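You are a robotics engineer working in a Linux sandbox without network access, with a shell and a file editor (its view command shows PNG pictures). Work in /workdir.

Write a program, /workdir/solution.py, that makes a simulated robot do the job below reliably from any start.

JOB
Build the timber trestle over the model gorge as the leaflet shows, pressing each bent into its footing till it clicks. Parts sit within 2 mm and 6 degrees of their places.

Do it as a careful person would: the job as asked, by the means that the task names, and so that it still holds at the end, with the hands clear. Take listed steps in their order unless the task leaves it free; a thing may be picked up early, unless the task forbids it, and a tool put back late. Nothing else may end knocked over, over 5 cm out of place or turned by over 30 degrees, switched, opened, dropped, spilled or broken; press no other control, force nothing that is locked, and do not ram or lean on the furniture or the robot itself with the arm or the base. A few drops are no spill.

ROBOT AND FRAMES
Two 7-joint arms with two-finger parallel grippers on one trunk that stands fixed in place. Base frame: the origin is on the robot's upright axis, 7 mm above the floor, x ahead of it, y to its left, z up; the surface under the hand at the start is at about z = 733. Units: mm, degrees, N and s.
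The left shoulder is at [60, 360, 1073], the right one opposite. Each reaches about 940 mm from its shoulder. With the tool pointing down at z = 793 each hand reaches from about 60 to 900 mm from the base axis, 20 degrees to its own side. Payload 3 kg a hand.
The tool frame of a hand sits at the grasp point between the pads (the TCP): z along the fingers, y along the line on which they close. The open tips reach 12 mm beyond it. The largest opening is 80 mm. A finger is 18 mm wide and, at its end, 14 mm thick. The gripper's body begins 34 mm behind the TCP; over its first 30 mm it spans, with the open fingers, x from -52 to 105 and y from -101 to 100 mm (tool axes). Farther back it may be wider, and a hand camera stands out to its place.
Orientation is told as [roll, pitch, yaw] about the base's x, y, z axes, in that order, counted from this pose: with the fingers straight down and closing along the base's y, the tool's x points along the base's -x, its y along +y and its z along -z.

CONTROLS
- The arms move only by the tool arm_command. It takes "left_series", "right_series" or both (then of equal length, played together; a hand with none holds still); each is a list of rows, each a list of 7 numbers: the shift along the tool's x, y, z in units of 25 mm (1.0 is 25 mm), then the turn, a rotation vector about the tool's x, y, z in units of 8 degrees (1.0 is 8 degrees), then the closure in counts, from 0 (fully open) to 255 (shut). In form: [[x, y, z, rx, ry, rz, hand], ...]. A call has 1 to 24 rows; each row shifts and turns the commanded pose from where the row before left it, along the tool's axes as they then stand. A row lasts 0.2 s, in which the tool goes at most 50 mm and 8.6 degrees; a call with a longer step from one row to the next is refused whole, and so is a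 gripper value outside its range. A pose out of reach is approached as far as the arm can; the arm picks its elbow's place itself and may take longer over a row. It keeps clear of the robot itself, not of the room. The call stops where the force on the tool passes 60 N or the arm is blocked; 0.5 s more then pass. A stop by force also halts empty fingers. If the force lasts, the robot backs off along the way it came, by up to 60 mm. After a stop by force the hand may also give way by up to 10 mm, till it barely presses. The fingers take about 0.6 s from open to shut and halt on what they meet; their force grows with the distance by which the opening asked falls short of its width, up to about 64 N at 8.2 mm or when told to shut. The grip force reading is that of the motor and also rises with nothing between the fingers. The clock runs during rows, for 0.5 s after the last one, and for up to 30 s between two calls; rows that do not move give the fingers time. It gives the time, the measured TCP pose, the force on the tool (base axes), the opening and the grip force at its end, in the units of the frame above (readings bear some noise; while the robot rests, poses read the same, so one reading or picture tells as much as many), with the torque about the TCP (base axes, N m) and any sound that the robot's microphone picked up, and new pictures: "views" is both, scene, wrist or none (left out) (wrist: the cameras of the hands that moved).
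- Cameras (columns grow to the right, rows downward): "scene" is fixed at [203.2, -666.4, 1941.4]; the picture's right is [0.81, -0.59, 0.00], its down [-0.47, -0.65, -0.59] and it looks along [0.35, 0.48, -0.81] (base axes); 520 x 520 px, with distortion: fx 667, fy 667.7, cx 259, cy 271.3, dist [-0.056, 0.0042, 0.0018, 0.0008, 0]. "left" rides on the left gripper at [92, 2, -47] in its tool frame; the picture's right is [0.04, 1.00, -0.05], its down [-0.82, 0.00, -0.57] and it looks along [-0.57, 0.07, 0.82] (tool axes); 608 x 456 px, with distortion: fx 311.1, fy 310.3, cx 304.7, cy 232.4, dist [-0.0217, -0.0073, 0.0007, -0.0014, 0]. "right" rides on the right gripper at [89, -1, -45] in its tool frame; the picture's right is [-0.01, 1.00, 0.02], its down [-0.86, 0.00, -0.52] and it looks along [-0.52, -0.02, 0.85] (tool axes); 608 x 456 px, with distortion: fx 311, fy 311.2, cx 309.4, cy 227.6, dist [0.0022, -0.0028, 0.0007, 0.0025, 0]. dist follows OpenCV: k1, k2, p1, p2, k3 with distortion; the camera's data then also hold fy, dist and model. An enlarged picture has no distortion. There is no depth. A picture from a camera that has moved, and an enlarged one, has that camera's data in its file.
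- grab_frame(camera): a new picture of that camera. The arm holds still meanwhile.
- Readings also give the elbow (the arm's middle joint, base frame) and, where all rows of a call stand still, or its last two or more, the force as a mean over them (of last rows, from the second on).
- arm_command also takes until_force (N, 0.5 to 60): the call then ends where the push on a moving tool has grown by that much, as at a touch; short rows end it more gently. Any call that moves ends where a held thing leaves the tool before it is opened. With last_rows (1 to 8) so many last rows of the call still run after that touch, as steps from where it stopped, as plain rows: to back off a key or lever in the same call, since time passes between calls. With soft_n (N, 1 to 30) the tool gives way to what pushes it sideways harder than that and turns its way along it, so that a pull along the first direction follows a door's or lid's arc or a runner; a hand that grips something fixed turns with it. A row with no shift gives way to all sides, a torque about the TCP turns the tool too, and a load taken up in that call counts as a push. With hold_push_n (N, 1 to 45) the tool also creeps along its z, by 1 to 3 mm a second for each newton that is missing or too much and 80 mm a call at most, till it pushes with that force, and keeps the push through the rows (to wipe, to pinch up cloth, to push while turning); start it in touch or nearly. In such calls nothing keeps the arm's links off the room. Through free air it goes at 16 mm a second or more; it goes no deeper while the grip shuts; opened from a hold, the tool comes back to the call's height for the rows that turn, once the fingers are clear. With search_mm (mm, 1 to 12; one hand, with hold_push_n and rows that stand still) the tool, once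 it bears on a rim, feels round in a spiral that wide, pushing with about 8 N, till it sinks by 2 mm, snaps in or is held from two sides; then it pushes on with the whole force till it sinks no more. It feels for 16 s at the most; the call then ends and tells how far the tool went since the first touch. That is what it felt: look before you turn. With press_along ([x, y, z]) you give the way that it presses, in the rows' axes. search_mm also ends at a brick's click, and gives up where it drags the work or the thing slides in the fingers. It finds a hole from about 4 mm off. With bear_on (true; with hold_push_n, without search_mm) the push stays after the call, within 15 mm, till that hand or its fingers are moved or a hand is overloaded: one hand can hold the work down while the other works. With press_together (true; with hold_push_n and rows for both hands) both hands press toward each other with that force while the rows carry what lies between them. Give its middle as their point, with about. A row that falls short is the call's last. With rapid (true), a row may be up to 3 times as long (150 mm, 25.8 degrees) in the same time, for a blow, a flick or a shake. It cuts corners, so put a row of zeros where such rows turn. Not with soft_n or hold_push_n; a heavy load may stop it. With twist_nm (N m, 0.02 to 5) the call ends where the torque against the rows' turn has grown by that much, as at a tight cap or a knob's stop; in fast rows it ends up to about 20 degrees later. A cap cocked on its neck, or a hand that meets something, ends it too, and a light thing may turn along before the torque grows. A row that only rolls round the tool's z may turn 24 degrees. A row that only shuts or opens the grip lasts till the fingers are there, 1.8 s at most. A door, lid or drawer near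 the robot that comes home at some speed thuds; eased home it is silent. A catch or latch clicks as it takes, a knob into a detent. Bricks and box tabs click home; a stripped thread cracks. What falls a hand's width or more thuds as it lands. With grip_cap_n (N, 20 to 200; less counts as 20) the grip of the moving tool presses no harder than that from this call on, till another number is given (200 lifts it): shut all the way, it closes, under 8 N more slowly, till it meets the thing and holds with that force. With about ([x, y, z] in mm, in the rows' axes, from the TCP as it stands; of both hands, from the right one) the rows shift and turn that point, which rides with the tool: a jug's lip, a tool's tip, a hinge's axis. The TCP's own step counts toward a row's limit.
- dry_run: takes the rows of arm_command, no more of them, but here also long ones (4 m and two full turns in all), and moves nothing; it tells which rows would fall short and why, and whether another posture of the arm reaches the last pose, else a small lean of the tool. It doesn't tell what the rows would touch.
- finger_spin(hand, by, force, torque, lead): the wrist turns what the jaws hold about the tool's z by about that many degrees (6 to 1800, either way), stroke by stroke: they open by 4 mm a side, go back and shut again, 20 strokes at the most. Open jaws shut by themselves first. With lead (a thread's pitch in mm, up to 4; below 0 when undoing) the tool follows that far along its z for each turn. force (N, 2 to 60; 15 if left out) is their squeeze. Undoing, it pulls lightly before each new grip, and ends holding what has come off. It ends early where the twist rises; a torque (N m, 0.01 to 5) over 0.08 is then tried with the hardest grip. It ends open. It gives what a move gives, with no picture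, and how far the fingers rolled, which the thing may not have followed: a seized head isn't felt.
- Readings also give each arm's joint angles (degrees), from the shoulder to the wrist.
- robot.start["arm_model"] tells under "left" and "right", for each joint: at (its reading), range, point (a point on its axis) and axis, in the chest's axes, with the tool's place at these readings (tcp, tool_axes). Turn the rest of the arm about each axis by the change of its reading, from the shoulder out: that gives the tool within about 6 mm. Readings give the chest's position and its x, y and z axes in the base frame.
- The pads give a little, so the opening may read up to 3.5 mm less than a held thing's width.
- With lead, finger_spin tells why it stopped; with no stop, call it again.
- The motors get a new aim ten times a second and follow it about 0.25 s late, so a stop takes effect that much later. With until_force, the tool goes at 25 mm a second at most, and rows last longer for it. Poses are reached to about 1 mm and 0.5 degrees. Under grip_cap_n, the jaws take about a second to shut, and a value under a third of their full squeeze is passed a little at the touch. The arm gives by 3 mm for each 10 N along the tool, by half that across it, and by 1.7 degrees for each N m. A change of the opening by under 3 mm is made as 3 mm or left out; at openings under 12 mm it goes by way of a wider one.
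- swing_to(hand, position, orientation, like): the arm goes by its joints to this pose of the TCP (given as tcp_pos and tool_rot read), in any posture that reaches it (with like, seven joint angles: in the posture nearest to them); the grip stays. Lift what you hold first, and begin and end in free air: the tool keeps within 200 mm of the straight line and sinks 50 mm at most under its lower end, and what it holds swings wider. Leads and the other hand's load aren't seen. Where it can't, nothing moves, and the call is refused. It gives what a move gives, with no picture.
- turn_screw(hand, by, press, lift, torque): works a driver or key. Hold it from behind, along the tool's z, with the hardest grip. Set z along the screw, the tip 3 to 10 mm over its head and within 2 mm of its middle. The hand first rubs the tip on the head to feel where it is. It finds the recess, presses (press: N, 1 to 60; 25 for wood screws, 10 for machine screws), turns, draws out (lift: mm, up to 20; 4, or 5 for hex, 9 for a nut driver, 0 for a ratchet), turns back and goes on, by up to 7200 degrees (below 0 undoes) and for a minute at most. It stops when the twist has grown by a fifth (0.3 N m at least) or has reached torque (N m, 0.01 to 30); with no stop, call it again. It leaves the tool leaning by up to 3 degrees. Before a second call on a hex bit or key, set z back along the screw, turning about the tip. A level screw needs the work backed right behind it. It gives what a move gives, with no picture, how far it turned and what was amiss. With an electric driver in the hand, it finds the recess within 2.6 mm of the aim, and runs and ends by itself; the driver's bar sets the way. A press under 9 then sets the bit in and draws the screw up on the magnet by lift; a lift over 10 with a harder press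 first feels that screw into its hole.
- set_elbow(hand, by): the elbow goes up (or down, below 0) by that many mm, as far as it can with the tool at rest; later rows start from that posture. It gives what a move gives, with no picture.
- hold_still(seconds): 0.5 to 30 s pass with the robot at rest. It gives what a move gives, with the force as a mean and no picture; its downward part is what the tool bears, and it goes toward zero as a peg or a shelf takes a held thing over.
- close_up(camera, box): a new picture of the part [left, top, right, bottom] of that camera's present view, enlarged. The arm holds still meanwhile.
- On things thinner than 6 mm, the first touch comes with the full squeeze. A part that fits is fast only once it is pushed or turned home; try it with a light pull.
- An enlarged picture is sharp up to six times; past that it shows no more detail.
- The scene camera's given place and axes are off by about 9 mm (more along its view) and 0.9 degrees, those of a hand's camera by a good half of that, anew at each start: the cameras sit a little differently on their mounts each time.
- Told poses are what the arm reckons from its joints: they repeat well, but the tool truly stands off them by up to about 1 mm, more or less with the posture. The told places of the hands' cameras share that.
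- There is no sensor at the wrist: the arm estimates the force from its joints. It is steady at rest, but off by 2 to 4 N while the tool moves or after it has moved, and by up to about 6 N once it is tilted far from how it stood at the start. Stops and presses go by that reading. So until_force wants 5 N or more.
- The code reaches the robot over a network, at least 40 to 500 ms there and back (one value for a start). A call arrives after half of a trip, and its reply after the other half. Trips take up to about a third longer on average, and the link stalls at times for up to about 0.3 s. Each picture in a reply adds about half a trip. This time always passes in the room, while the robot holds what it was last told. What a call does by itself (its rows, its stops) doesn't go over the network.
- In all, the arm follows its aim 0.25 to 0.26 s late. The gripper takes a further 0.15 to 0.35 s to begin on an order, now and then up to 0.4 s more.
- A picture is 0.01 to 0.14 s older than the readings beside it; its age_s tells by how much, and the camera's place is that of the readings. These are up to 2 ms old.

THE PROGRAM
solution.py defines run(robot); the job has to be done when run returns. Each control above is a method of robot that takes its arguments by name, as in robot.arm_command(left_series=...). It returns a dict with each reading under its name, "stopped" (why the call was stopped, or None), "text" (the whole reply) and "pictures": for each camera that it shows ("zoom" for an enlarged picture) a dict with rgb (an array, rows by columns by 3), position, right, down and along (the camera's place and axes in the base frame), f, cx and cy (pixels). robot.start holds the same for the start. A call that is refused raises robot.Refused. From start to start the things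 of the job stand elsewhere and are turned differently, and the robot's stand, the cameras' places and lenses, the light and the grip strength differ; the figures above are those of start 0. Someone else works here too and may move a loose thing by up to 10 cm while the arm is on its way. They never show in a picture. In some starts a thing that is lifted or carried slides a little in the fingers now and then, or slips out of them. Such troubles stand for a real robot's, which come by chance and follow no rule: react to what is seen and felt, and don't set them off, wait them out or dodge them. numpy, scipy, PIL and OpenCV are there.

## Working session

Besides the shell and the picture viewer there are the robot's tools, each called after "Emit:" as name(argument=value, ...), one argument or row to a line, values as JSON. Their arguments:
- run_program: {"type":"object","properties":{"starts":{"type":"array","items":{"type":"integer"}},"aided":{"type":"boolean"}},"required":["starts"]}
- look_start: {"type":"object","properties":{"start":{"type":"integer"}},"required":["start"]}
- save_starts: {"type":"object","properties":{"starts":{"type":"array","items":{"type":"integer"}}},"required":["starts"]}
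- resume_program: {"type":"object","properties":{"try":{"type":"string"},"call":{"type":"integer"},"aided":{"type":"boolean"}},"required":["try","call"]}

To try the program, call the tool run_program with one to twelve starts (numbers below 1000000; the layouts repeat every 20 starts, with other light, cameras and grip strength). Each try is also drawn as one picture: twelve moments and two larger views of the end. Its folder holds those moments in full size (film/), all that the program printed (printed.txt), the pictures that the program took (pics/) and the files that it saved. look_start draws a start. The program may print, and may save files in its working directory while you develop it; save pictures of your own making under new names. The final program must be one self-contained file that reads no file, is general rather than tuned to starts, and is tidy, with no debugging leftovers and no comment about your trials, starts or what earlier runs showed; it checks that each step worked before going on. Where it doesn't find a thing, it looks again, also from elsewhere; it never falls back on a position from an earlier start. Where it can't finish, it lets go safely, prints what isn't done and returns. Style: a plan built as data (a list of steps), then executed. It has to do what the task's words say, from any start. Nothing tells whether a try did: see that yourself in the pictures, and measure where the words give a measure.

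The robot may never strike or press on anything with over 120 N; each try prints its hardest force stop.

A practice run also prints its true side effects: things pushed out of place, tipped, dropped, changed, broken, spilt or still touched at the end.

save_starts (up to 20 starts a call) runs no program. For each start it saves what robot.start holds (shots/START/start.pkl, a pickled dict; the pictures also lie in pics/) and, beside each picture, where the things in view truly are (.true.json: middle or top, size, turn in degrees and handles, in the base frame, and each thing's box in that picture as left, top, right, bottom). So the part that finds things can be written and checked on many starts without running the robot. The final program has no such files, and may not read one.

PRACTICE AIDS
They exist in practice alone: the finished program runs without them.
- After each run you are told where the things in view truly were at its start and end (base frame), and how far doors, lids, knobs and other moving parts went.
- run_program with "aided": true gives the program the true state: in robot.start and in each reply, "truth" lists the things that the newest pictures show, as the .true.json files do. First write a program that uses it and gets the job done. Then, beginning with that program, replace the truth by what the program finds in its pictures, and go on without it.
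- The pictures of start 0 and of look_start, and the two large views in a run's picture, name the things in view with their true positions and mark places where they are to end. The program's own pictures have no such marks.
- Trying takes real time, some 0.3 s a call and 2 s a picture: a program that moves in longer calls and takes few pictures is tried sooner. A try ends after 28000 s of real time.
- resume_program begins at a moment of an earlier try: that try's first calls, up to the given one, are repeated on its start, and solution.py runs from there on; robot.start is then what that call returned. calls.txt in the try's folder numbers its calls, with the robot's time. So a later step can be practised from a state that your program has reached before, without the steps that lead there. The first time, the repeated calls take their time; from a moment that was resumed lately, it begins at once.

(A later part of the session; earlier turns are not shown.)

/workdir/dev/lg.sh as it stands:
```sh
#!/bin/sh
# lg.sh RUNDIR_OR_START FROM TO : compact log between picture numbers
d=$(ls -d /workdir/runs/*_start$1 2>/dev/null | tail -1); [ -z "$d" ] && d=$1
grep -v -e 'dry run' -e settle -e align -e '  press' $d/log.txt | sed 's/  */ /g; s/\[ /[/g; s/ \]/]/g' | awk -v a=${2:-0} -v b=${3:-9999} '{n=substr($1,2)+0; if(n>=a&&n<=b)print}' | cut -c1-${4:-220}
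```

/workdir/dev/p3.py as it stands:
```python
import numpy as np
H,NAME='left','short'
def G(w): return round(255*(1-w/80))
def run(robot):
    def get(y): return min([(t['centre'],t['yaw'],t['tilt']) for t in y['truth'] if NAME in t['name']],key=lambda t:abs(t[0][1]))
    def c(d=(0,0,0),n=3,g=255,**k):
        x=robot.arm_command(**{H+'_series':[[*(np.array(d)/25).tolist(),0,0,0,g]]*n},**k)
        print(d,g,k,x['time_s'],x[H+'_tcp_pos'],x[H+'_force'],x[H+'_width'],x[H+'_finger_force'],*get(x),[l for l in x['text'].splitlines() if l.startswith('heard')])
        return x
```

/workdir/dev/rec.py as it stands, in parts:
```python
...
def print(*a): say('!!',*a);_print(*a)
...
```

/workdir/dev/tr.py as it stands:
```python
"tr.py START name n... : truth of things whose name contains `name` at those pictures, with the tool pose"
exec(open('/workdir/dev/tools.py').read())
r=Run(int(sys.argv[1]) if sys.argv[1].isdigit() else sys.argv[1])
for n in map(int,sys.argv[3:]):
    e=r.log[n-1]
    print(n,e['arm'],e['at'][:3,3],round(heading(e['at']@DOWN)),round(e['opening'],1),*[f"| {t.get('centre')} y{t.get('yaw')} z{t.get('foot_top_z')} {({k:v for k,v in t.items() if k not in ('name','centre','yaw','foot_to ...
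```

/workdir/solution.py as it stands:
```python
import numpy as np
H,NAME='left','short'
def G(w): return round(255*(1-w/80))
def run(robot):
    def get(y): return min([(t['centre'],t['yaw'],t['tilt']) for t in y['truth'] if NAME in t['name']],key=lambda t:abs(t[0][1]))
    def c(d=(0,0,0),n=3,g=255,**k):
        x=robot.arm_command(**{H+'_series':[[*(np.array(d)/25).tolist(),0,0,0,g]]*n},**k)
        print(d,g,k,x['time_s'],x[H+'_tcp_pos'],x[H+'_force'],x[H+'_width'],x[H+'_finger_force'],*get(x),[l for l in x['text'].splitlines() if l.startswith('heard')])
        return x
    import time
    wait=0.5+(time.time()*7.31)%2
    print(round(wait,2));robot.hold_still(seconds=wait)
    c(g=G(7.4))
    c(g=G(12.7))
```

Emit:
resume_program(
  try="029_start95",
  call=342,
  aided=true,
)

```text
start 95: the program ran to its end; ended at 763 s after 3 calls; force stops 0; side effects: the hand isn't clear of tr bent0; picture: runs/040_start95/film.png
truly, at the start (base frame, mm): stone abutment middle [868.0, -329.0, 747.0], turned 133.0 degrees; fire barrel platform middle [553.0, 237.0, 747.0], turned 0.0 degrees; stone abutment middle [821.0, -385.0, 760.0], turned -133.0 degrees; fire barrel platform middle [530.0, 19.0, 747.0], turned 140.0 degrees; stringer span middle [611.0, -337.0, 757.0], turned -88.0 degrees; stringer span middle [667.0, -335.0, 757.0], turned -88.0 degrees; stringer span middle [723.0, -333.0, 757.0], turned -88.0 degrees; bridge track middle [629.0, -99.0, 763.0], turned -88.0 degrees; short trestle bent middle [628.0, 199.0, 771.0], turned 84.0 degrees; medium trestle bent middle [735.0, 148.0, 781.0], turned 85.0 degrees; tall trestle bent middle [624.0, 90.0, 788.0], turned 92.0 degrees; medium trestle bent middle [732.0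, 181.0, 781.0], turned 93.0 degrees; short trestle bent middle [623.0, 133.0, 771.0], turned 92.0 degrees; model gorge middle [711.0, -96.0, 785.0], turned -88.0 degrees; trestle board middle [689.0, -97.0, 749.0], turned -88.0 degrees
truly, at the end (base frame, mm): stone abutment middle [868.0, -329.0, 747.0], turned 133.0 degrees; fire barrel platform middle [553.0, 237.0, 747.0], turned 0.0 degrees; stone abutment middle [821.0, -385.0, 760.0], turned -133.0 degrees; fire barrel platform middle [530.0, 19.0, 747.0], turned 140.0 degrees; stringer span middle [723.0, -333.0, 757.0], turned -88.0 degrees; bridge track middle [465.0, 1.0, 742.0], turned -88.0 degrees; short trestle bent middle [707.0, 0.0, 817.0], turned 92.0 degrees; medium trestle bent middle [713.0, -145.0, 806.0], turned 92.0 degrees; tall trestle bent middle [711.0, -96.0, 799.0], turned 92.0 degrees; medium trestle bent middle [709.0, -48.0, 806.0], turned 92.0 degrees; short trestle bent middle [714.0, -193.0, 816.0], turned 92.0 degrees; model gorge middle [711.0, -96.0, 785.0], turned -88.0 degrees; trestle board middle [689.0, -97.0, 749.0], turned -88.0 degrees; trestle leaflet middle [967.0, -63.0, 867.0], turned -87.0 degrees
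2.29
(0, 0, 0) 231 {} 761.0 [708.5, 0.2, 833.5] [0.4, 0.9, 1.0] 8.5 0.2 [707.0, 0.0, 817.0] 92.0 0 []
(0, 0, 0) 215 {} 763.1 [708.5, 0.2, 833.5] [0.3, 0.9, 1.0] 12.5 0.1 [707.0, 0.0, 817.0] 92.0 0 []
```

Emit:
resume_program(
  try="029_start95",
  call=342,
  aided=true,
)

```text
start 95: the program ran to its end; ended at 763 s after 3 calls; force stops 0; side effects: the hand isn't clear of tr bent0; picture: runs/041_start95/film.png
truly, at the start (base frame, mm): stone abutment middle [868.0, -329.0, 747.0], turned 133.0 degrees; fire barrel platform middle [553.0, 237.0, 747.0], turned 0.0 degrees; stone abutment middle [821.0, -385.0, 760.0], turned -133.0 degrees; fire barrel platform middle [530.0, 19.0, 747.0], turned 140.0 degrees; stringer span middle [611.0, -337.0, 757.0], turned -88.0 degrees; stringer span middle [667.0, -335.0, 757.0], turned -88.0 degrees; stringer span middle [723.0, -333.0, 757.0], turned -88.0 degrees; bridge track middle [629.0, -99.0, 763.0], turned -88.0 degrees; short trestle bent middle [628.0, 199.0, 771.0], turned 84.0 degrees; medium trestle bent middle [735.0, 148.0, 781.0], turned 85.0 degrees; tall trestle bent middle [624.0, 90.0, 788.0], turned 92.0 degrees; medium trestle bent middle [732.0, 181.0, 781.0], turned 93.0 degrees; short trestle bent middle [623.0, 133.0, 771.0], turned 92.0 degrees; model gorge middle [711.0, -96.0, 785.0], turned -88.0 degrees; trestle board middle [689.0, -97.0, 749.0], turned -88.0 degrees
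truly, at the end (base frame, mm): stone abutment middle [868.0, -329.0, 747.0], turned 133.0 degrees; fire barrel platform middle [553.0, 237.0, 747.0], turned 0.0 degrees; stone abutment middle [821.0, -385.0, 760.0], turned -133.0 degrees; fire barrel platform middle [530.0, 19.0, 747.0], turned 140.0 degrees; stringer span middle [723.0, -333.0, 757.0], turned -88.0 degrees; bridge track middle [465.0, 1.0, 742.0], turned -88.0 degrees; short trestle bent middle [707.0, 0.0, 817.0], turned 92.0 degrees; medium trestle bent middle [713.0, -145.0, 806.0], turned 92.0 degrees; tall trestle bent middle [711.0, -96.0, 799.0], turned 92.0 degrees; medium trestle bent middle [709.0, -48.0, 806.0], turned 92.0 degrees; short trestle bent middle [714.0, -193.0, 816.0], turned 92.0 degrees; model gorge middle [711.0, -96.0, 785.0], turned -88.0 degrees; trestle board middle [689.0, -97.0, 749.0], turned -88.0 degrees; trestle leaflet middle [967.0, -63.0, 867.0], turned -87.0 degrees
2.05
(0, 0, 0) 231 {} 760.8 [708.5, 0.2, 833.5] [-0.7, 1.0, -0.4] 8.5 0.2 [707.0, 0.0, 817.0] 92.0 0 []
(0, 0, 0) 215 {} 762.7 [708.5, 0.2, 833.5] [-0.8, 1.1, -0.3] 12.5 0.1 [707.0, 0.0, 817.0] 92.0 0 []
```

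```bash
cd /workdir; sed "s/H,NAME='left','short'/H,NAME='right','stringer'/; s/abs(t\[0\]\[1\])/abs(t[0][1]+20)/" dev/p3.py > dev/p4.py; cat dev/p4.py > solution.py; cat >> solution.py <<'E'
    c(g=G(29.2))
    c((0,0,-4),8,g=G(29.2))
E
```

```text
(no output)
```

Emit:
resume_program(
  try="029_start99",
  call=489,
  aided=true,
)

```text
start 99: the program ran to its end; ended at 964 s after 2 calls; force stops 0; side effects: none; picture: runs/042_start99/film.png
truly, at the start (base frame, mm): stone abutment middle [701.0, -364.0, 747.0], turned 152.0 degrees; fire barrel platform middle [504.0, 65.0, 748.0], turned -145.0 degrees; stone abutment middle [807.0, -267.0, 747.0], turned -138.0 degrees; fire barrel platform middle [474.0, -81.0, 748.0], turned 22.0 degrees; stringer span middle [575.0, -245.0, 757.0], turned -92.0 degrees; stringer span middle [629.0, -246.0, 757.0], turned -92.0 degrees; stringer span middle [683.0, -248.0, 757.0], turned -92.0 degrees; bridge track middle [608.0, -18.0, 763.0], turned -92.0 degrees; short trestle bent middle [625.0, 263.0, 771.0], turned 84.0 degrees; medium trestle bent middle [714.0, 219.0, 780.0], turned 86.0 degrees; tall trestle bent middle [596.0, 148.0, 787.0], turned 82.0 degrees; medium trestle bent middle [719.0, 264.0, 780.0], turned 101.0 degrees; short trestle bent middle [603.0, 225.0, 771.0], turned 91.0 degrees; contact cleaner can middle [484.0, 388.0, 804.0], turned 4.0 degrees; model gorge middle [686.0, -20.0, 784.0], turned -92.0 degrees; trestle board middle [666.0, -19.0, 749.0], turned -92.0 degrees
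truly, at the end (base frame, mm): stone abutment middle [690.0, 109.0, 821.0], turned 88.0 degrees; fire barrel platform middle [504.0, 65.0, 748.0], turned -145.0 degrees; stone abutment middle [683.0, -149.0, 821.0], turned -92.0 degrees; fire barrel platform middle [474.0, -81.0, 748.0], turned 22.0 degrees; stringer span middle [579.0, -158.0, 757.0], turned -91.0 degrees; stringer span middle [689.0, 73.0, 835.0], turned -92.0 degrees; stringer span middle [686.0, -20.0, 835.0], turned -92.0 degrees; bridge track middle [409.0, -2.0, 743.0], turned -92.0 degrees; short trestle bent middle [689.0, 73.0, 814.0], turned 88.0 degrees; medium trestle bent middle [685.0, -66.0, 804.0], turned 88.0 degrees; tall trestle bent middle [686.0, -20.0, 798.0], turned 88.0 degrees; medium trestle bent middle [688.0, 27.0, 804.0], turned 88.0 degrees; short trestle bent middle [684.0, -113.0, 814.0], turned 88.0 degrees; model gorge middle [686.0, -20.0, 784.0], turned -92.0 degrees; trestle board middle [666.0, -19.0, 749.0], turned -92.0 degrees; trestle leaflet middle [941.0, -19.0, 870.0], turned -94.0 degrees
(0, 0, 0) 162 {} 961.6 [685.3, -42.1, 843.7] [0.7, -0.7, 0.1] 29.8 0.1 [686.0, -20.0, 835.0] -92.0 0 []
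(0, 0, -4) 162 {} 964.2 [684.9, -42.0, 876.0] [-0.1, 0.7, -1.5] 29.8 0.1 [686.0, -20.0, 835.0] -92.0 0 []
```

Emit:
resume_program(
  try="029_start99",
  call=490,
  aided=true,
)

```text
start 99: the program ran to its end; ended at 966 s after 2 calls; force stops 0; side effects: none; picture: runs/043_start99/film.png
truly, at the start (base frame, mm): stone abutment middle [701.0, -364.0, 747.0], turned 152.0 degrees; fire barrel platform middle [504.0, 65.0, 748.0], turned -145.0 degrees; stone abutment middle [807.0, -267.0, 747.0], turned -138.0 degrees; fire barrel platform middle [474.0, -81.0, 748.0], turned 22.0 degrees; stringer span middle [575.0, -245.0, 757.0], turned -92.0 degrees; stringer span middle [629.0, -246.0, 757.0], turned -92.0 degrees; stringer span middle [683.0, -248.0, 757.0], turned -92.0 degrees; bridge track middle [608.0, -18.0, 763.0], turned -92.0 degrees; short trestle bent middle [625.0, 263.0, 771.0], turned 84.0 degrees; medium trestle bent middle [714.0, 219.0, 780.0], turned 86.0 degrees; tall trestle bent middle [596.0, 148.0, 787.0], turned 82.0 degrees; medium trestle bent middle [719.0, 264.0, 780.0], turned 101.0 degrees; short trestle bent middle [603.0, 225.0, 771.0], turned 91.0 degrees; contact cleaner can middle [484.0, 388.0, 804.0], turned 4.0 degrees; model gorge middle [686.0, -20.0, 784.0], turned -92.0 degrees; trestle board middle [666.0, -19.0, 749.0], turned -92.0 degrees
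truly, at the end (base frame, mm): stone abutment middle [690.0, 109.0, 821.0], turned 88.0 degrees; fire barrel platform middle [504.0, 65.0, 748.0], turned -145.0 degrees; stone abutment middle [683.0, -149.0, 821.0], turned -92.0 degrees; fire barrel platform middle [474.0, -81.0, 748.0], turned 22.0 degrees; stringer span middle [579.0, -158.0, 757.0], turned -91.0 degrees; stringer span middle [689.0, 73.0, 835.0], turned -92.0 degrees; stringer span middle [688.0, -20.0, 837.0], turned -92.0 degrees; bridge track middle [409.0, -2.0, 743.0], turned -92.0 degrees; short trestle bent middle [689.0, 73.0, 814.0], turned 88.0 degrees; medium trestle bent middle [685.0, -66.0, 804.0], turned 88.0 degrees; tall trestle bent middle [686.0, -20.0, 798.0], turned 88.0 degrees; medium trestle bent middle [688.0, 27.0, 804.0], turned 88.0 degrees; short trestle bent middle [684.0, -113.0, 814.0], turned 88.0 degrees; model gorge middle [686.0, -20.0, 784.0], turned -92.0 degrees; trestle board middle [666.0, -19.0, 749.0], turned -92.0 degrees; trestle leaflet middle [941.0, -19.0, 870.0], turned -94.0 degrees
(0, 0, 0) 162 {} 963.6 [685.3, -42.0, 843.7] [0.1, 0.7, 1.2] 29.8 0.2 [688.0, -20.0, 837.0] -92.0 8 []
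(0, 0, -4) 162 {} 966.0 [685.0, -42.1, 876.3] [-0.1, -1.2, -0.8] 29.8 0.1 [688.0, -20.0, 837.0] -92.0 8 []
```

```bash
cd /workdir; n=$(grep -n 'STEP fit the track' runs/029_start97/log.txt | cut -d: -f1); sed -n "$n,\$p" runs/029_start97/log.txt | grep -v -e align -e settle | head -62 | sed 's/  */ /g; s/\[ /[/g' | cut -c1-170
```

```text
[123 1021] STEP fit the track in the middle
[126 1037] found track[476, -4, 748]L0:0.79
[126 1039] GRASP track right 15 from [476. -4. 748.] 0 [0. 0. 87.] [-0. 0. 88.] 32 12 to [682. -62. 849.] 0
[127 1042] pregrasp 50 [0.01 -0. 0.02 -0.01 0. -0.01] 0.69
[127 1046] closed [0.36 0.2 -0.22] 30.8 31.9 [-0.1 0.2 1. ]
[127 1051] watcher [-328.7 137.4 441.19] [-17.25 -20.23 -11.1 ]
[130 1067] in hand [1.82 0.69 -0.23] [-0.4 0.27 0.13] [0.71 0.63 0.46] [345, 217, 206] off [-0.55 -1.45 26.44] [-0.25 0.18 -0.34]
[133 1077] slid 0 0.59
[133 1083] in hand [-0.26 -0.38 0.32] [-0.18 0.19 0.17] [0.67 0.62 0.43] [352, 217, 205] off [0.15 -0.37 5.34] [-0.26 -0.08 -0.52]
[133 1091] touch [0.2 -0.35 2.04] [0.32 -0.03 -0.14] [1.6 0.5 0.5] 0
[133 1095] again [0.7 0.45 2.54] [0.11 -0.23 -0.14] [1.5 0.2 1.2] 0
[136 1107] in hand [0.48 0.17 0.02] [0.4 0.02 0.06] [0.72 0.61 0.44] [352, 213, 207] off [1.16 0.3 2.82] [0.12 -0.75 -0.23]
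[139 1128] in hand [-0.16 0.24 -0.18] [-0.33 -0.25 -0.18] [0.69 0.61 0.47] [345, 215, 205] off [0.5 0.05 12.2 ] [0.2 -0.4 -0.02]
[142 1147] in hand [-0.11 -0.11 0.26] [0.12 0.11 0.11] [0.67 0.59 0.46] [349, 213, 206] off [0.51 0.03 4.56] [0.08 -0.51 -0.12]
[142 1155] touch [0.61 -0. 2.23] [0.24 0.08 -0.13] [0.3 -0.8 0.7] 0
[142 1160] again [0.71 -0.2 1.63] [0.44 0.08 -0.23] [0.1 -0.4 1.1] 0
[145 1172] in hand [0.08 -0.15 -0.26] [0.33 -0.08 0.07] [0.71 0.61 0.44] [352, 215, 204] off [1.02 0.14 2.25] [0.63 -0.41 -0.37]
[148 1203] in hand [0.22 0.28 0.07] [-0.43 -0.13 -0.1 ] [0.69 0.62 0.46] [345, 213, 206] off [0.83 0.51 12.19] [0.3 -0.14 0.22]
[151 1222] in hand [-0.14 -0.41 0.11] [0.23 0.04 0.11] [0.62 0.59 0.43] [351, 213, 203] off [1.1 0.55 5.31] [0.26 -0.39 0.11]
[151 1231] touch [0.29 0.01 2.42] [0.31 -0.14 0.19] [-0.1 -0.6 0.2] 0
[151 1236] again [0.19 -0.09 2.32] [0.31 -0.14 0.19] [-0.3 -0.6 0.1] 0
[154 1249] in hand [0.17 0.28 -0.06] [0.19 0.02 0.03] [0.71 0.62 0.44] [348, 212, 207] off [0.22 0.37 2.78] [0.32 -0.47 0.1 ]
[157 1273] in hand [-0.09 0.05 -0.05] [-0.33 -0.18 -0.14] [0.71 0.61 0.45] [350, 217, 204] off [-0.73 0.22 12.76] [-0.14 0.17 0.25]
[160 1295] in hand [-0.07 -0.16 0.25] [0.1 0.18 0.13] [0.72 0.62 0.43] [350, 218, 207] off [0.36 0.42 5.39] [-0.22 -0.17 -0.27]
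[160 1303] touch [0.36 -0.2 2.07] [0.19 -0.19 -0.22] [-0.5 0.5 1. ] 0
[160 1307] again [0.36 -0.4 1.87] [0.39 -0.3 0.08] [-0.7 0.3 0.7] 0
[163 1322] in hand [0.12 0.03 -0.25] [0.32 -0.06 0. ] [0.68 0.64 0.45] [349, 212, 204] off [0.2 0.21 2.56] [0.47 -0.79 0.01]
[166 1354] in hand [-0.18 0.14 0.09] [-0.36 -0.24 -0.18] [0.68 0.63 0.47] [345, 215, 204] off [-1.09 0.03 12.2 ] [0.51 0.02 0.2 ]
[169 1380] in hand [0.07 -0.26 -0.02] [-0.06 0.16 0.15] [0.66 0.64 0.43] [350, 216, 204] off [0.69 -0.27 5.6 ] [-0.1 -0.09 0.06]
[169 1389] touch [-0.15 0.43 2.36] [0.13 -0.29 -0.2 ] [0.6 0.3 2.4] 0
[169 1393] again [0.75 0.13 2.16] [0.14 -0.1 -0.3 ] [-1.4 0.4 3.9] 0
[172 1406] in hand [-0.11 0.15 -0.14] [0.28 -0.01 0.06] [0.67 0.63 0.43] [350, 218, 203] off [1.2 -0.3 2.65] [0.26 -0.48 -0.4 ]
[175 1437] in hand [-0.05 0.36 0.54] [-0.32 -0.23 -0.12] [0.66 0.63 0.46] [345, 218, 205] off [0.17 -0.77 11.31] [0.31 -0.16 -0.2 ]
[178 1457] in hand [0.08 -0.32 -0.41] [0.12 0.03 0.03] [0.66 0.6 0.43] [346, 219, 203] off [0.27 -0.15 5.7 ] [-0.17 -0.44 -0.23]
[178 1467] touch [0.82 0.01 2.06] [0.47 0.02 -0.17] [0.5 -0.2 0.3] 0
[178 1471] again [0.62 0.31 2.06] [0.37 0.02 -0.27] [1.4 0.6 2.1] 0
[181 1484] in hand [0.18 -0.11 -0.18] [0.38 -0.04 0.1 ] [0.65 0.63 0.44] [346, 218, 203] off [0.11 -0.64 2.63] [0.42 -0.45 -0.36]
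[184 1509] in hand [0.39 0.15 0.46] [-0.37 -0.16 -0.07] [0.68 0.68 0.45] [345, 218, 204] off [-0.35 -0.68 11.47] [0.4 -0.06 -0.23]
[187 1526] in hand [-0.24 0.08 -0.12] [0.06 0.09 0.07] [0.68 0.62 0.42] [352, 222, 205] off [0.57 0.12 5. ] [-0.19 -0.18 -0.32]
[187 1534] touch [0.04 0.02 2.2 ] [0.18 0.16 0.12] [0.3 -0.4 1.4] 0
[187 1539] again [0.14 0.02 2.2 ] [0.18 0.16 0.12] [-0.2 -0.3 1.8] 0
[190 1549] in hand [-0.04 -0.19 -0.22] [0.29 -0.07 0.03] [0.69 0.6 0.43] [352, 219, 204] off [0.81 0.43 2.88] [0.29 -0.28 0.02]
[190 1567] !! Setback (fit the track in the middle): it does not go in.
[192 1590] board [0.39 0.54 -0. -0. -0. 0.04] 0.82
[195 1602] found track[477, 2, 748]L0:0.80
[195 1605] GRASP track right 15 from [477. 2. 748.] 0 [0. 0. 88.] [0. -0. 88.] 32 12 to [682. -62. 849.] 0
[196 1608] pregrasp 50 [-0.04 0.07 0.07 -0.01 0. 0.05] 0.71
[196 1614] closed [-0.6 -0.09 -0.41] 30.8 31.9 [-2. 0.8 2.1]
[196 1620] watcher [-329.24 138.09 441.55] [-17.25 -20.23 -11.1 ]
[199 1631] in hand [3.63 0.8 -0.33] [-0.04 0.22 0.1 ] [0.67 0.64 0.5 ] [337, 222, 202] off [-0.86 -3.79 27.03] [0.08 -0.43 -0.36]
[202 1647] in hand [-0.27 -0.23 0.27] [0.02 0.16 0.15] [0.67 0.63 0.43] [352, 224, 202] off [0.38 0.34 5.71] [-0.07 -0.46 -0.53]
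[202 1655] touch [0.32 -0.07 1.98] [0.39 -0.1 -0.09] [-0.5 -0.2 1.3] 0
[202 1660] again [0.52 0.33 2.08] [0.18 -0.29 -0.19] [-0.9 -0.1 2.6] 0
[205 1669] in hand [0.19 -0.1 -0.1 ] [0.23 0.01 0.09] [0.69 0.64 0.44] [351, 222, 202] off [0.98 0.27 2.54] [0.29 -0.65 -0.33]
[208 1690] in hand [0.04 0.15 0.02] [-0.32 -0.17 -0.09] [0.71 0.69 0.49] [350, 222, 202] off [0.17 -0.12 11.87] [-0.03 -0.02 0.24]
[211 1704] in hand [-0.1 -0.05 -0.07] [0.22 0.07 0.09] [0.72 0.61 0.45] [350, 225, 202] off [0.22 -0.1 5.43] [-0.13 -0.21 -0.35]
[211 1712] touch [0.64 -0.28 1.84] [0.57 -0.23 -0.18] [0.8 -0.2 0.8] 0
[211 1717] again [0.34 -0.28 1.84] [0.46 -0.63 -0.19] [1. 0.2 0.8] 0
[214 1726] in hand [-0.11 -0.02 0.23] [-0.01 -0.04 -0.02] [0.67 0.63 0.46] [351, 218, 202] off [0.59 0.02 2.05] [0.57 -0.75 -0.24]
[217 1750] in hand [0.18 0.26 -0.1 ] [-0.22 -0.17 -0.11] [0.71 0.64 0.46] [344, 222, 202] off [0.18 -0.25 12.28] [0.62 -0.07 -0.12]
[220 1763] in hand [-0. -0.17 -0.12] [0.16 0.12 0.13] [0.62 0.64 0.46] [350, 222, 202] off [0.48 0.14 5.7 ] [0.04 -0.42 -0.25]
[220 1771] touch [0.63 -0.05 2.23] [0.38 0.04 -0.09] [0.3 0.8 0.7] 0
```

```bash
cd /workdir; python3 dev/tr.py 97 track 136 145 154 163 172 181 190 205 214 | cut -c1-150; python3 dev/tr.py 97 stringer 123 136 205| cut -c40-300; n=$(grep -n 'slipped in' runs/029_start97/log.txt | cut -d: -f1); sed -n "$((n-8)),$((n+26))p" runs/029_start97/log.txt | grep -v -e align -e settle | sed 's/  */ /g; s/\[ /[/g' | cut -c1-170; grep -e 'CHECK' -e gorge runs/029_start97/log.txt | sed 's/  */ /g; s/\[ /[/g'
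```

```text
136 right [683.89 -52.8  865.63] 88 30.8 | [683.0, -61.0, 856.0] y-92.0 z[851.0, 862.0] {'tilt': 1}
145 right [683.83 -53.28 864.95] 88 30.8 | [683.0, -62.0, 856.0] y-92.0 z[849.0, 862.0] {'tilt': 1}
154 right [683.09 -52.73 865.56] 88 30.8 | [682.0, -61.0, 856.0] y-92.0 z[850.0, 862.0] {'tilt': 1}
163 right [682.93 -52.98 865.31] 88 30.8 | [682.0, -61.0, 856.0] y-92.0 z[850.0, 863.0] {'tilt': 1}
172 right [684.09 -53.66 865.31] 88 30.8 | [683.0, -62.0, 856.0] y-92.0 z[850.0, 862.0] {'tilt': 1}
181 right [682.94 -53.82 865.26] 88 30.8 | [682.0, -62.0, 856.0] y-92.0 z[850.0, 862.0] {'tilt': 1}
190 right [683.67 -52.61 865.61] 88 30.8 | [683.0, -61.0, 857.0] y-92.0 z[851.0, 862.0] {'tilt': 1}
205 right [683.87 -50.44 865.33] 88 30.8 | [683.0, -61.0, 856.0] y-92.0 z[850.0, 862.0] {'tilt': 1}
214 right [683.51 -50.93 865.06] 88 30.8 | [683.0, -62.0, 856.0] y-92.0 z[849.0, 863.0] {'tilt': 1}
79.6 | [679.0, -159.0, 846.0] y-93.0 z[841.0, 852.0] {'tilt': 0} | [683.0, -63.0, 846.0] y-92.0 z[841.0, 852.0] {'tilt': 0} | [689.0, 34.0, 848.0] y-89.0 z[841.0, 855.0] {'tilt': 8}
8 | [679.0, -159.0, 846.0] y-93.0 z[841.0, 852.0] {'tilt': 0} | [683.0, -62.0, 846.0] y-92.0 z[841.0, 852.0] {'tilt': 0} | [689.0, 34.0, 848.0] y-90.0 z[841.0, 855.0] {'tilt': 8}
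8 | [679.0, -158.0, 846.0] y-93.0 z[841.0, 852.0] {'tilt': 0} | [683.0, -62.0, 846.0] y-92.0 z[841.0, 852.0] {'tilt': 0} | [689.0, 34.0, 848.0] y-90.0 z[841.0, 855.0] {'tilt': 8}
[286 2245] slid 14 0.56
[286 2250] in hand [-0.75 0.19 -0.21] [0.51 0.09 -0.03] [0.41 0.55 0.76] [193, 402, 172] off [0.05 -0.46 4.71] [0.51 0.46 0.17]
[286 2269] !! Setback (fit the track in the middle): it slipped in the fingers.
[288 2297] board [0.23 0.07 0. 0. 0. -0.01] 0.9
[291 2310] found track[477, -1, 749]L0:0.81
[291 2312] GRASP track left 13 from [477. -1. 749.] 0 [0. 0. -92.] [-0. 0. -92.] 32 12 to [682. -62. 849.] 0
[292 2315] pregrasp 50 [-0. -0. 0.07 0.01 -0. 0. ] 0.95
[292 2319] closed [0.68 0.3 0.04] 30.8 31.9 [0.2 1.8 0.7]
[292 2325] watcher [-369.48 -190.03 359.45] [19.57 -26.72 8.74]
[295 2338] in hand [0.58 -0.23 -0.49] [-0.14 -0.32 0.04] [0.6 0.46 0.75] [191, 396, 170] off [-0.15 0.99 25.83] [-0.14 -0.04 -0.04]
[298 2355] in hand [0.1 0.13 0.17] [-0.43 0.05 -0.07] [0.53 0.51 0.7 ] [193, 400, 170] off [0.27 0.49 4.67] [-0.11 -0.46 0.03]
[298 2364] touch [1.1 -0.07 0.5 ] [-0.13 0.14 -0.01] [-0.4 1.1 0.7] 0
[301 2375] in hand [-0.99 -0.09 -0.1 ] [0.96 0.25 -0.02] [0.26 0.56 0.84] [193, 403, 171] off [0.58 -1.12 0.45] [0.37 1.11 0.07]
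[301 2391] STEP check the track in the middle
[304 2396] CHECK [0.02 0.01 -0.01 0. -0.02 0.01] [0.47 0.65 0.84] [0.93 -0.06 0.06] 0.56
[11 63] gorge [682.08 -61.75 758.78] -2.2593242168956458 0.965668026816248 [0.93, 0.96, 0.96, 0.96, 0.96, 0.78, 0.9, 0.81, 0.93, 0.87]
[79 802] CHECK [-0.17 0.17 0.49 0.4 1.06 -1.4 ] [0.7 0.57] [0.4 0.93 1.8 ] 0.76
[90 864] CHECK [0.04 0.07 0.4 0.88 0.27 -0.13] [0.77 0.67] [0.2 0.66 0.93] 0.88
[99 909] CHECK [-0.32 -0.09 0.42 -0.11 -0.02 -0.46] [0.87 0.73] [0.34 0.51 0.48] 0.91
[114 977] CHECK [0.23 0.3 0.8 0.02 0.08 -0.03] [0.78 0.69] [0.38 0.83 0.08] 0.91
[123 1021] CHECK [0.24 0.15 0.25 0.12 0. -0.15] [0.84 0.47] [0.29 0.36 0.19] 0.91
[304 2396] CHECK [0.02 0.01 -0.01 0. -0.02 0.01] [0.47 0.65 0.84] [0.93 -0.06 0.06] 0.56
[331 2525] CHECK [0.01 -0.27 0.21 -0.24 -0.21 -0.65] [0.72 0.86] [0.31 0.28 0.73] 0.9
[340 2574] CHECK [-0.22 0.23 0.28 0.15 -0.1 -0.65] [0.85 0.55] [0.33 0.31 0.67] 0.91
[343 2586] CHECK [-0.04 -0.51 0.01 0.01 0.07 0.01] [0.69 0.57 0.78] [0.77 0.64 0.22] 0.69
[345 2597] CHECK [-0. -0.27 0.08 0.09 0.28 -0.7 ] [0.75 0.71] [0.26 0.13 0.76] 0.89
```

```bash
cd /workdir && python3 dev/tr.py 97 stringer 97 99 103 104 106 108 110 112 113 114 119 | sed 's/z\[[^]]*\]//g; s/\.0//g'; sh dev/lg.sh 97 99 114 170
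```

```text
97 right [687.37  59.82 856.33] 88 24.2 | [620, -297, 765] y-92  {'tilt': 0} | [676, -299, 765] y-92  {'tilt': 0} | [686, 34, 846] y-92  {'tilt': 0}
99 right [687.46  59.72 906.13] 88 80 | [620, -297, 765] y-92  {'tilt': 0} | [676, -299, 765] y-92  {'tilt': 0} | [686, 34, 846] y-93  {'tilt': 0}
103 left [ 689.71  166.63 1063.69] -63 80 | [676, -299, 765] y-92  {'tilt': 0} | [682, -62, 852] y-92  {'tilt': 0} | [686, 34, 846] y-93  {'tilt': 0}
104 right [681.19 -84.57 860.93] 88 24.4 | [676, -299, 765] y-92  {'tilt': 0} | [682, -62, 852] y-92  {'tilt': 0} | [686, 34, 846] y-93  {'tilt': 0}
106 right [6821 -84.35 8572] 88 24.4 | [676, -299, 765] y-92  {'tilt': 0} | [683, -62, 848] y-92  {'tilt': 1} | [689, 34, 848] y-89  {'tilt': 8}
108 right [681.81 -84.39 8679] 88 24.4 | [676, -299, 765] y-92  {'tilt': 0} | [682, -62, 858] y-92  {'tilt': 0} | [689, 34, 848] y-89  {'tilt': 8}
110 right [682.41 -84.79 860.29] 88 24.4 | [676, -299, 765] y-92  {'tilt': 0} | [683, -62, 852] y-92  {'tilt': 0} | [689, 34, 848] y-89  {'tilt': 8}
112 right [681.97 -84.85 855.46] 88 24.4 | [676, -299, 765] y-92  {'tilt': 0} | [683, -63, 846] y-92  {'tilt': 0} | [689, 34, 848] y-89  {'tilt': 8}
113 left [ 689.71  166.63 1063.69] -63 80 | [676, -299, 765] y-92  {'tilt': 0} | [683, -63, 846] y-92  {'tilt': 0} | [689, 34, 848] y-89  {'tilt': 8}
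114 right [681.75 -85.15 904.85] 88 79.8 | [676, -299, 765] y-92  {'tilt': 0} | [683, -63, 846] y-92  {'tilt': 0} | [689, 34, 848] y-89  {'tilt': 8}
119 right [ 677.75 -180.81  861.9 ] 87 24.4 | [679, -159, 852] y-92  {'tilt': 0} | [683, -63, 846] y-92  {'tilt': 0} | [689, 34, 848] y-89  {'tilt': 8}
[99 909] CHECK [-0.32 -0.09 0.42 -0.11 -0.02 -0.46] [0.87 0.73] [0.34 0.51 0.48] 0.91
[99 909] STEP fit the stringer in the middle
[99 914] GRASP stringer right 15 from [621. -296. 764.] 0 [-0. -0. 88.] [0. -0. 88.] 25 12 to [682. -62. 840.] 0
[100 916] pregrasp 50 [-0. 0.61 0.18 -0.04 0.01 -0.09] 0.85
[100 921] closed [0.05 0.18 -0.08] 24.4 25.1 [0.3 -0.3 0.2]
[100 927] watcher [-40.66 318.28 288.43] [-38.4 5.11 -69.79]
[102 933] in hand [0.87 0.08 -0.38] [-0.42 0.31 0.05] [0.82 0.73] [617, 280] off [0.21 -0.51 17.45] [-0.23 0.01 -0.09]
[104 938] in hand [0.2 0.06 0.08] [-0.11 -0.13 -0.08] [0.79 0.8] [579, 281] off [-0.02 0.32 6.02] [0.08 -0.33 -0.01]
[104 941] touch [0.3 0.46 1.95] [0.03 -0.17 -0.01] [1.1 0.8 1.3] 0
[104 944] again [0.5 0.46 1.65] [0.33 -0.19 0.29] [1.5 0.9 1.1] 0
[106 947] in hand [0.01 0.34 -0.15] [0.05 -0.13 -0.11] [0.79 0.74] [564, 248] off [0.37 0.66 2.45] [0.57 -0.42 0.29]
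[108 953] in hand [0.17 0.25 0.] [-0.06 0.06 0.05] [0.81 0.78] [616, 287] off [-0.22 0.4 12.41] [0.34 0.12 0.25]
[110 958] in hand [-0.1 -0.12 -0.11] [0.03 0.03 -0.02] [0.76 0.79] [580, 286] off [0.49 0.1 5.71] [0.31 0.11 0.27]
[110 961] touch [0.12 0.77 1.7] [-0.02 0.11 -0.03] [1. 0.1 0.6] 0
[110 965] again [0.12 0.37 0.2] [-0.02 0.11 -0.03] [0.9 0.1 0.2] 0
[112 968] in hand [0.16 -0.05 0.24] [0.02 -0.02 0.02] [0.73 0.72] [546, 242] off [0.29 -0.19 0.53] [0.05 -0.02 -0.12]
[112 972] STEP check the stringer in the middle
[114 977] CHECK [0.23 0.3 0.8 0.02 0.08 -0.03] [0.78 0.69] [0.38 0.83 0.08] 0.91
[114 977] STEP fit the stringer on the right
[114 980] GRASP stringer right 15 from [677. -298. 764.] 0 [-0. -0. 88.] [-0. 0. 88.] 25 12 to [678. -158. 840.] 0
```

```bash
cd /workdir; cat > dev/ts2.py <<'E'
import glob,re,sys,collections,numpy as np
np.set_printoptions(precision=2,suppress=True,linewidth=200)
R=collections.defaultdict(list)
for f in sorted(glob.glob(f'/workdir/runs/{sys.argv[1]}_start*/log.txt')):
    step=None
    for l in open(f):
        if 'STEP' in l: step=l.split('STEP')[1].strip();first=True
        elif '  touch' in l and first:
            first=False;R[step].append([float(x) for x in re.findall(r'\[([^\]]*)\]',l)[1].split()])
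for k,v in R.items():
    v=np.array(v);lim=2.4 if 'bent' in k else 1.3
    print(k[8:],len(v),'high',(v[:,2]>lim).sum(),'mean',v.mean(0),'sd',v.std(0),v[v[:,2]>lim].tolist() if 'stringer' in k else '')
E
python3 dev/ts2.py '02[239]'
```

```text
tall bent in the middle 30 high 1 mean [ 0.18 -0.04  1.57] sd [0.39 0.37 0.55] 
medium bent on the right 30 high 0 mean [ 0.11 -0.13  1.34] sd [0.26 0.32 0.42] 
medium bent on the left 30 high 1 mean [ 0.18 -0.16  1.54] sd [0.22 0.22 0.53] 
short bent on the right 30 high 2 mean [ 0.09 -0.08  1.57] sd [0.24 0.28 0.62] 
short bent on the left 30 high 4 mean [ 0.21 -0.04  1.61] sd [0.31 0.25 0.58] 
abutment on the left 29 high 0 mean [0.08 0.11 0.45] sd [0.28 0.28 0.26] 
abutment on the right 29 high 3 mean [0.25 0.09 0.73] sd [0.33 0.23 0.97] 
stringer on the left 29 high 4 mean [0.08 0.16 0.56] sd [0.27 0.28 0.76] [[0.24, 0.19, 2.5], [0.17, 0.56, 2.34], [-0.09, 0.38, 2.65], [0.09, 0.18, 1.89]]
stringer in the middle 28 high 2 mean [0.1 0.2 0.5] sd [0.19 0.25 0.45] [[0.06, 0.55, 1.85], [0.3, 0.46, 1.95]]
stringer on the right 28 high 5 mean [0.11 0.08 0.58] sd [0.27 0.25 0.64] [[0.13, 0.37, 1.81], [0.44, 0.18, 1.7], [0.23, 0.62, 1.69], [0.4, 0.15, 1.37], [-0.1, 0.02, 2.05]]
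track in the middle 28 high 1 mean [ 0.25 -0.02  0.15] sd [0.25 0.27 0.47] 
platform on the left 28 high 2 mean [-0.03 -0.04  0.32] sd [0.37 0.26 0.58] 
platform on the right 28 high 0 mean [ 0.15 -0.04  0.19] sd [0.27 0.23 0.36] 
e stringer in the middle 1 high 0 mean [ 0.38 -0.1   0.25] sd [0. 0. 0.] []
```

```bash
cd /workdir && n=$(grep -n 'STEP fit the platform on the right' runs/029_start92/log.txt | cut -d: -f1); sed -n "$n,\$p" runs/029_start92/log.txt | grep -v -e align -e settle -e watcher -e board -e unwind| head -34 | sed 's/  */ /g; s/\[ /[/g' | cut -c1-150;  n=$(grep -n 'STEP fit the platform on the right' runs/029_start98/log.txt | cut -d: -f1); sed -n "$n,\$p" runs/029_start98/log.txt | grep -v -e align -e settle -e watcher -e board -e unwind| head -18 | sed 's/  */ /g; s/\[ /[/g' | cut -c1-150
```

```text
[183 1405] STEP fit the platform on the right
[186 1425] found platf[566, -73, 743]L0:0.86
[186 1432] GRASP platform left 5 from [566. -73. 743.] 0 [0. 0. 9.] [-0. 0. 3.] 12 12 to [756. 63. 825.] 0
[187 1437] pregrasp 50 [-0.01 0.03 0.26 -0.06 0.19 -0.22] 0.93
[187 1442] closed [0.25 0.4 0.01] 10.3 11.5 [0. -0.2 1.7]
[189 1454] slid 3 0.72
[189 1454] in hand [0.7 0.95 0.2 ] [0.39 -0.7 -31.8 ] [0.3 0.95] [43, 79] off [0.44 -1.5 11.75] [-0.4 -0.44 31.48]
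[189 1454] !! Setback (fit the platform on the right): it has slid too far in the fingers.
[194 1504] found platf[549, -1, 743]L0:0.91
[194 1507] GRASP platform left 5 from [549. -1. 743.] 0 [-0. -0. 6.] [-0. 0. 3.] 12 12 to [756. 63. 825.] 0
[195 1511] pregrasp 50 [0.31 -0. 0.21 0.32 0.07 -0.02] 0.93
[195 1517] closed [0.5 -0.41 -0.29] 10.0 11.5 [-1.1 1. 2.1]
[197 1531] slid 3 0.68
[197 1531] in hand [0.95 1.64 0.68] [2.14 0.74 -39.46] [0.63 0.72] [59, 82] off [-0.69 -0.49 12.6 ] [-2.29 0.55 39.78]
[197 1531] !! Setback (fit the platform on the right): it has slid too far in the fingers.
[202 1567] found platf[548, 0, 743]L0:0.91
[202 1568] GRASP platform left 5 from [548. -0. 743.] 0 [-0. -0. 7.] [-0. 0. 3.] 12 12 to [756. 63. 825.] 0
[203 1573] pregrasp 50 [0.37 0.12 0.34 0.15 0.06 0.01] 0.95
[203 1579] closed [-0.58 0.02 -0.32] 10.3 11.5 [-0.2 0.9 1.4]
[203 1583] ** MOVE left stopped in row 10 (left hand): the held thing left the tool; the commanded pose is now the measured one heard: thud [660.2 33.
[203 1583] !! Setback (fit the platform on the right): stopped in row 10 (left hand): the held thing left the tool; the commanded pose is now the meas
[208 1601] found platf[600, 15, 756]L0:0.80
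[211 1615] found platf[600, 15, 756]L0:0.89
[211 1617] GRASP platform left 5 from [600. 15. 756.] 0 [0. 0. 14.] [-0. 0. 3.] 12 12 to [756. 63. 825.] 0
[212 1621] pregrasp 50 [-0.05 -0.1 0.17 -0.03 -0.01 -0.06] 0.96
[212 1629] closed [0.04 -0.06 0.2 ] 10.0 11.5 [1. -0.9 3.5]
[214 1643] in hand [0.21 -0.58 -0.09] [0.23 -1.59 -0.03] [0.59 0.73] [78, 85] off [0.62 -0.39 12.65] [0.02 -1.48 0.05]
[216 1648] hidden [18, 19]
[216 1655] touch [0.26 -0.3 0.62] [0.17 0.01 0.05] [0.7 1.4 1.8] 0
[218 1658] hidden [12, 18]
[218 1667] STEP check the platform on the right
[220 1670] CHECK [0.13 0.54 -0.13 -0. 0.49 0.13] [0.7 0.81] [0.55 -0.06 0.5 ] 0.9
[220 1670] STEP check the track in the middle
[223 1682] CHECK [0.03 -0.5 0. -0. 0.01 0. ] [0.57 0.54 0.84] [0.55 0.4 0.1 ] 0.61
[179 1483] STEP fit the platform on the right
[182 1499] found platf[609, 283, 742]L0:0.93
[182 1502] GRASP platform left 24 from [609. 283. 742.] 0 [-2. 30. 4.] [1. -30. -178.] 11 12 to [767. -122. 824.] 0
[183 1507] pregrasp 50 [-1.06 0.06 0.21 0.18 0.22 0.26] 0.96
[183 1513] closed [0.23 0.36 0.31] 15.3 11.5 [1. -0.3 0.2]
[183 1514] !! Setback (fit the platform on the right): it did not come up with the fingers.
[188 1532] found platf[609, 283, 742]L0:0.91
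[188 1534] GRASP platform left 26 from [609. 283. 742.] 0 [30. 2. -86.] [1. -30. -178.] 11 12 to [767. -122. 824.] 0
[189 1538] pregrasp 50 [-0.37 0.36 0.26 0.27 0.17 0.2 ] 0.94
[189 1543] closed [0.14 0.28 -0.12] 15.1 11.5 [-2.9 0.8 -0.5]
[189 1545] !! Setback (fit the platform on the right): it did not come up with the fingers.
[194 1568] found platf[607, 283, 742]L0:0.90
[194 1570] GRASP platform left 26 from [607. 283. 742.] 0 [-3. 30. 4.] [1. -30. -178.] 11 12 to [767. -122. 824.] 0
[195 1575] pregrasp 50 [-1.19 0.21 0.19 0.36 0.25 0.31] 0.96
[195 1581] closed [0.1 -0. 0.31] 10.0 11.5 [-2.1 -1.1 0.3]
[197 1595] in hand [-0.87 -0.02 -0.45] [-1.06 0.65 -0.28] [0.84 1. ] [80, 35] off [-0.43 -0.17 12.4 ] [-1.11 -0.94 -0.13]
[199 1599] hidden [23, 33]
[199 1607] touch [0.1 -0.11 0.21] [0.07 0.14 -0.04] [-0.6 0.8 1.9] 0
```

```bash
cd /workdir && cat dev/p4.py > solution.py; cat >> solution.py <<'E'
    for more in (1.2,0.6,1.8,1.2):
        c(g=G(22.6+more))
        c(g=G(29.2))
        c()
E
```

```text
(no output)
```

Emit:
resume_program(
  try="029_start99",
  call=489,
  aided=true,
)

```text
start 99: the program ran to its end; ended at 983 s after 12 calls; force stops 0; side effects: tr span2 is still touched; picture: runs/044_start99/film.png
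truly, at the start (base frame, mm): stone abutment middle [701.0, -364.0, 747.0], turned 152.0 degrees; fire barrel platform middle [504.0, 65.0, 748.0], turned -145.0 degrees; stone abutment middle [807.0, -267.0, 747.0], turned -138.0 degrees; fire barrel platform middle [474.0, -81.0, 748.0], turned 22.0 degrees; stringer span middle [575.0, -245.0, 757.0], turned -92.0 degrees; stringer span middle [629.0, -246.0, 757.0], turned -92.0 degrees; stringer span middle [683.0, -248.0, 757.0], turned -92.0 degrees; bridge track middle [608.0, -18.0, 763.0], turned -92.0 degrees; short trestle bent middle [625.0, 263.0, 771.0], turned 84.0 degrees; medium trestle bent middle [714.0, 219.0, 780.0], turned 86.0 degrees; tall trestle bent middle [596.0, 148.0, 787.0], turned 82.0 degrees; medium trestle bent middle [719.0, 264.0, 780.0], turned 101.0 degrees; short trestle bent middle [603.0, 225.0, 771.0], turned 91.0 degrees; contact cleaner can middle [484.0, 388.0, 804.0], turned 4.0 degrees; model gorge middle [686.0, -20.0, 784.0], turned -92.0 degrees; trestle board middle [666.0, -19.0, 749.0], turned -92.0 degrees
truly, at the end (base frame, mm): stone abutment middle [690.0, 109.0, 821.0], turned 88.0 degrees; fire barrel platform middle [504.0, 65.0, 748.0], turned -145.0 degrees; stone abutment middle [683.0, -149.0, 821.0], turned -92.0 degrees; fire barrel platform middle [474.0, -81.0, 748.0], turned 22.0 degrees; stringer span middle [579.0, -158.0, 757.0], turned -91.0 degrees; stringer span middle [689.0, 73.0, 835.0], turned -92.0 degrees; stringer span middle [686.0, -20.0, 835.0], turned -92.0 degrees; bridge track middle [409.0, -2.0, 743.0], turned -92.0 degrees; short trestle bent middle [689.0, 73.0, 814.0], turned 88.0 degrees; medium trestle bent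 middle [685.0, -66.0, 804.0], turned 88.0 degrees; tall trestle bent middle [686.0, -20.0, 798.0], turned 88.0 degrees; medium trestle bent middle [688.0, 27.0, 804.0], turned 88.0 degrees; short trestle bent middle [684.0, -113.0, 814.0], turned 88.0 degrees; model gorge middle [686.0, -20.0, 784.0], turned -92.0 degrees; trestle board middle [666.0, -19.0, 749.0], turned -92.0 degrees; trestle leaflet middle [941.0, -19.0, 870.0], turned -94.0 degrees
(0, 0, 0) 179 {} 961.9 [685.5, -41.9, 844.2] [0.4, -0.4, 0.1] 23.9 2.3 [687.0, -20.0, 835.0] -92.0 0 []
(0, 0, 0) 162 {} 963.7 [685.5, -41.9, 844.2] [0.4, -0.3, 0.1] 29.1 0.1 [687.0, -20.0, 835.0] -92.0 0 []
(0, 0, 0) 255 {} 965.6 [685.5, -41.9, 844.2] [0.5, -0.3, 0.2] 22.6 67.0 [687.0, -20.0, 835.0] -92.0 0 []
(0, 0, 0) 181 {} 967.5 [685.6, -41.9, 844.3] [0.0, -0.6, -0.2] 22.9 62.1 [687.0, -20.0, 836.0] -92.0 0 []
(0, 0, 0) 162 {} 969.4 [685.5, -41.9, 843.9] [1.0, -0.4, 0.6] 28.8 0.0 [686.0, -20.0, 835.0] -92.0 0 []
(0, 0, 0) 255 {} 971.2 [685.5, -41.9, 843.9] [1.1, -0.4, 0.5] 22.9 66.7 [686.0, -20.0, 835.0] -92.0 0 []
(0, 0, 0) 177 {} 973.2 [685.5, -41.9, 843.9] [1.0, -0.3, 0.6] 24.8 0.1 [686.0, -20.0, 835.0] -92.0 0 []
(0, 0, 0) 162 {} 975.1 [685.5, -41.9, 843.9] [1.0, -0.3, 0.5] 28.8 0.1 [686.0, -20.0, 835.0] -92.0 0 []
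(0, 0, 0) 255 {} 977.0 [685.5, -41.9, 843.8] [0.9, -0.3, 0.6] 22.9 67.3 [686.0, -20.0, 835.0] -91.0 0 []
(0, 0, 0) 179 {} 979.0 [685.5, -41.9, 843.9] [1.0, -0.3, 0.6] 24.2 1.3 [687.0, -20.0, 835.0] -92.0 0 []
(0, 0, 0) 162 {} 980.8 [685.5, -41.9, 843.9] [1.0, -0.3, 0.5] 29.1 0.0 [687.0, -20.0, 835.0] -92.0 0 []
(0, 0, 0) 255 {} 982.4 [685.5, -41.9, 843.9] [1.0, -0.2, 0.6] 22.9 66.9 [686.0, -20.0, 835.0] -92.0 0 []
```

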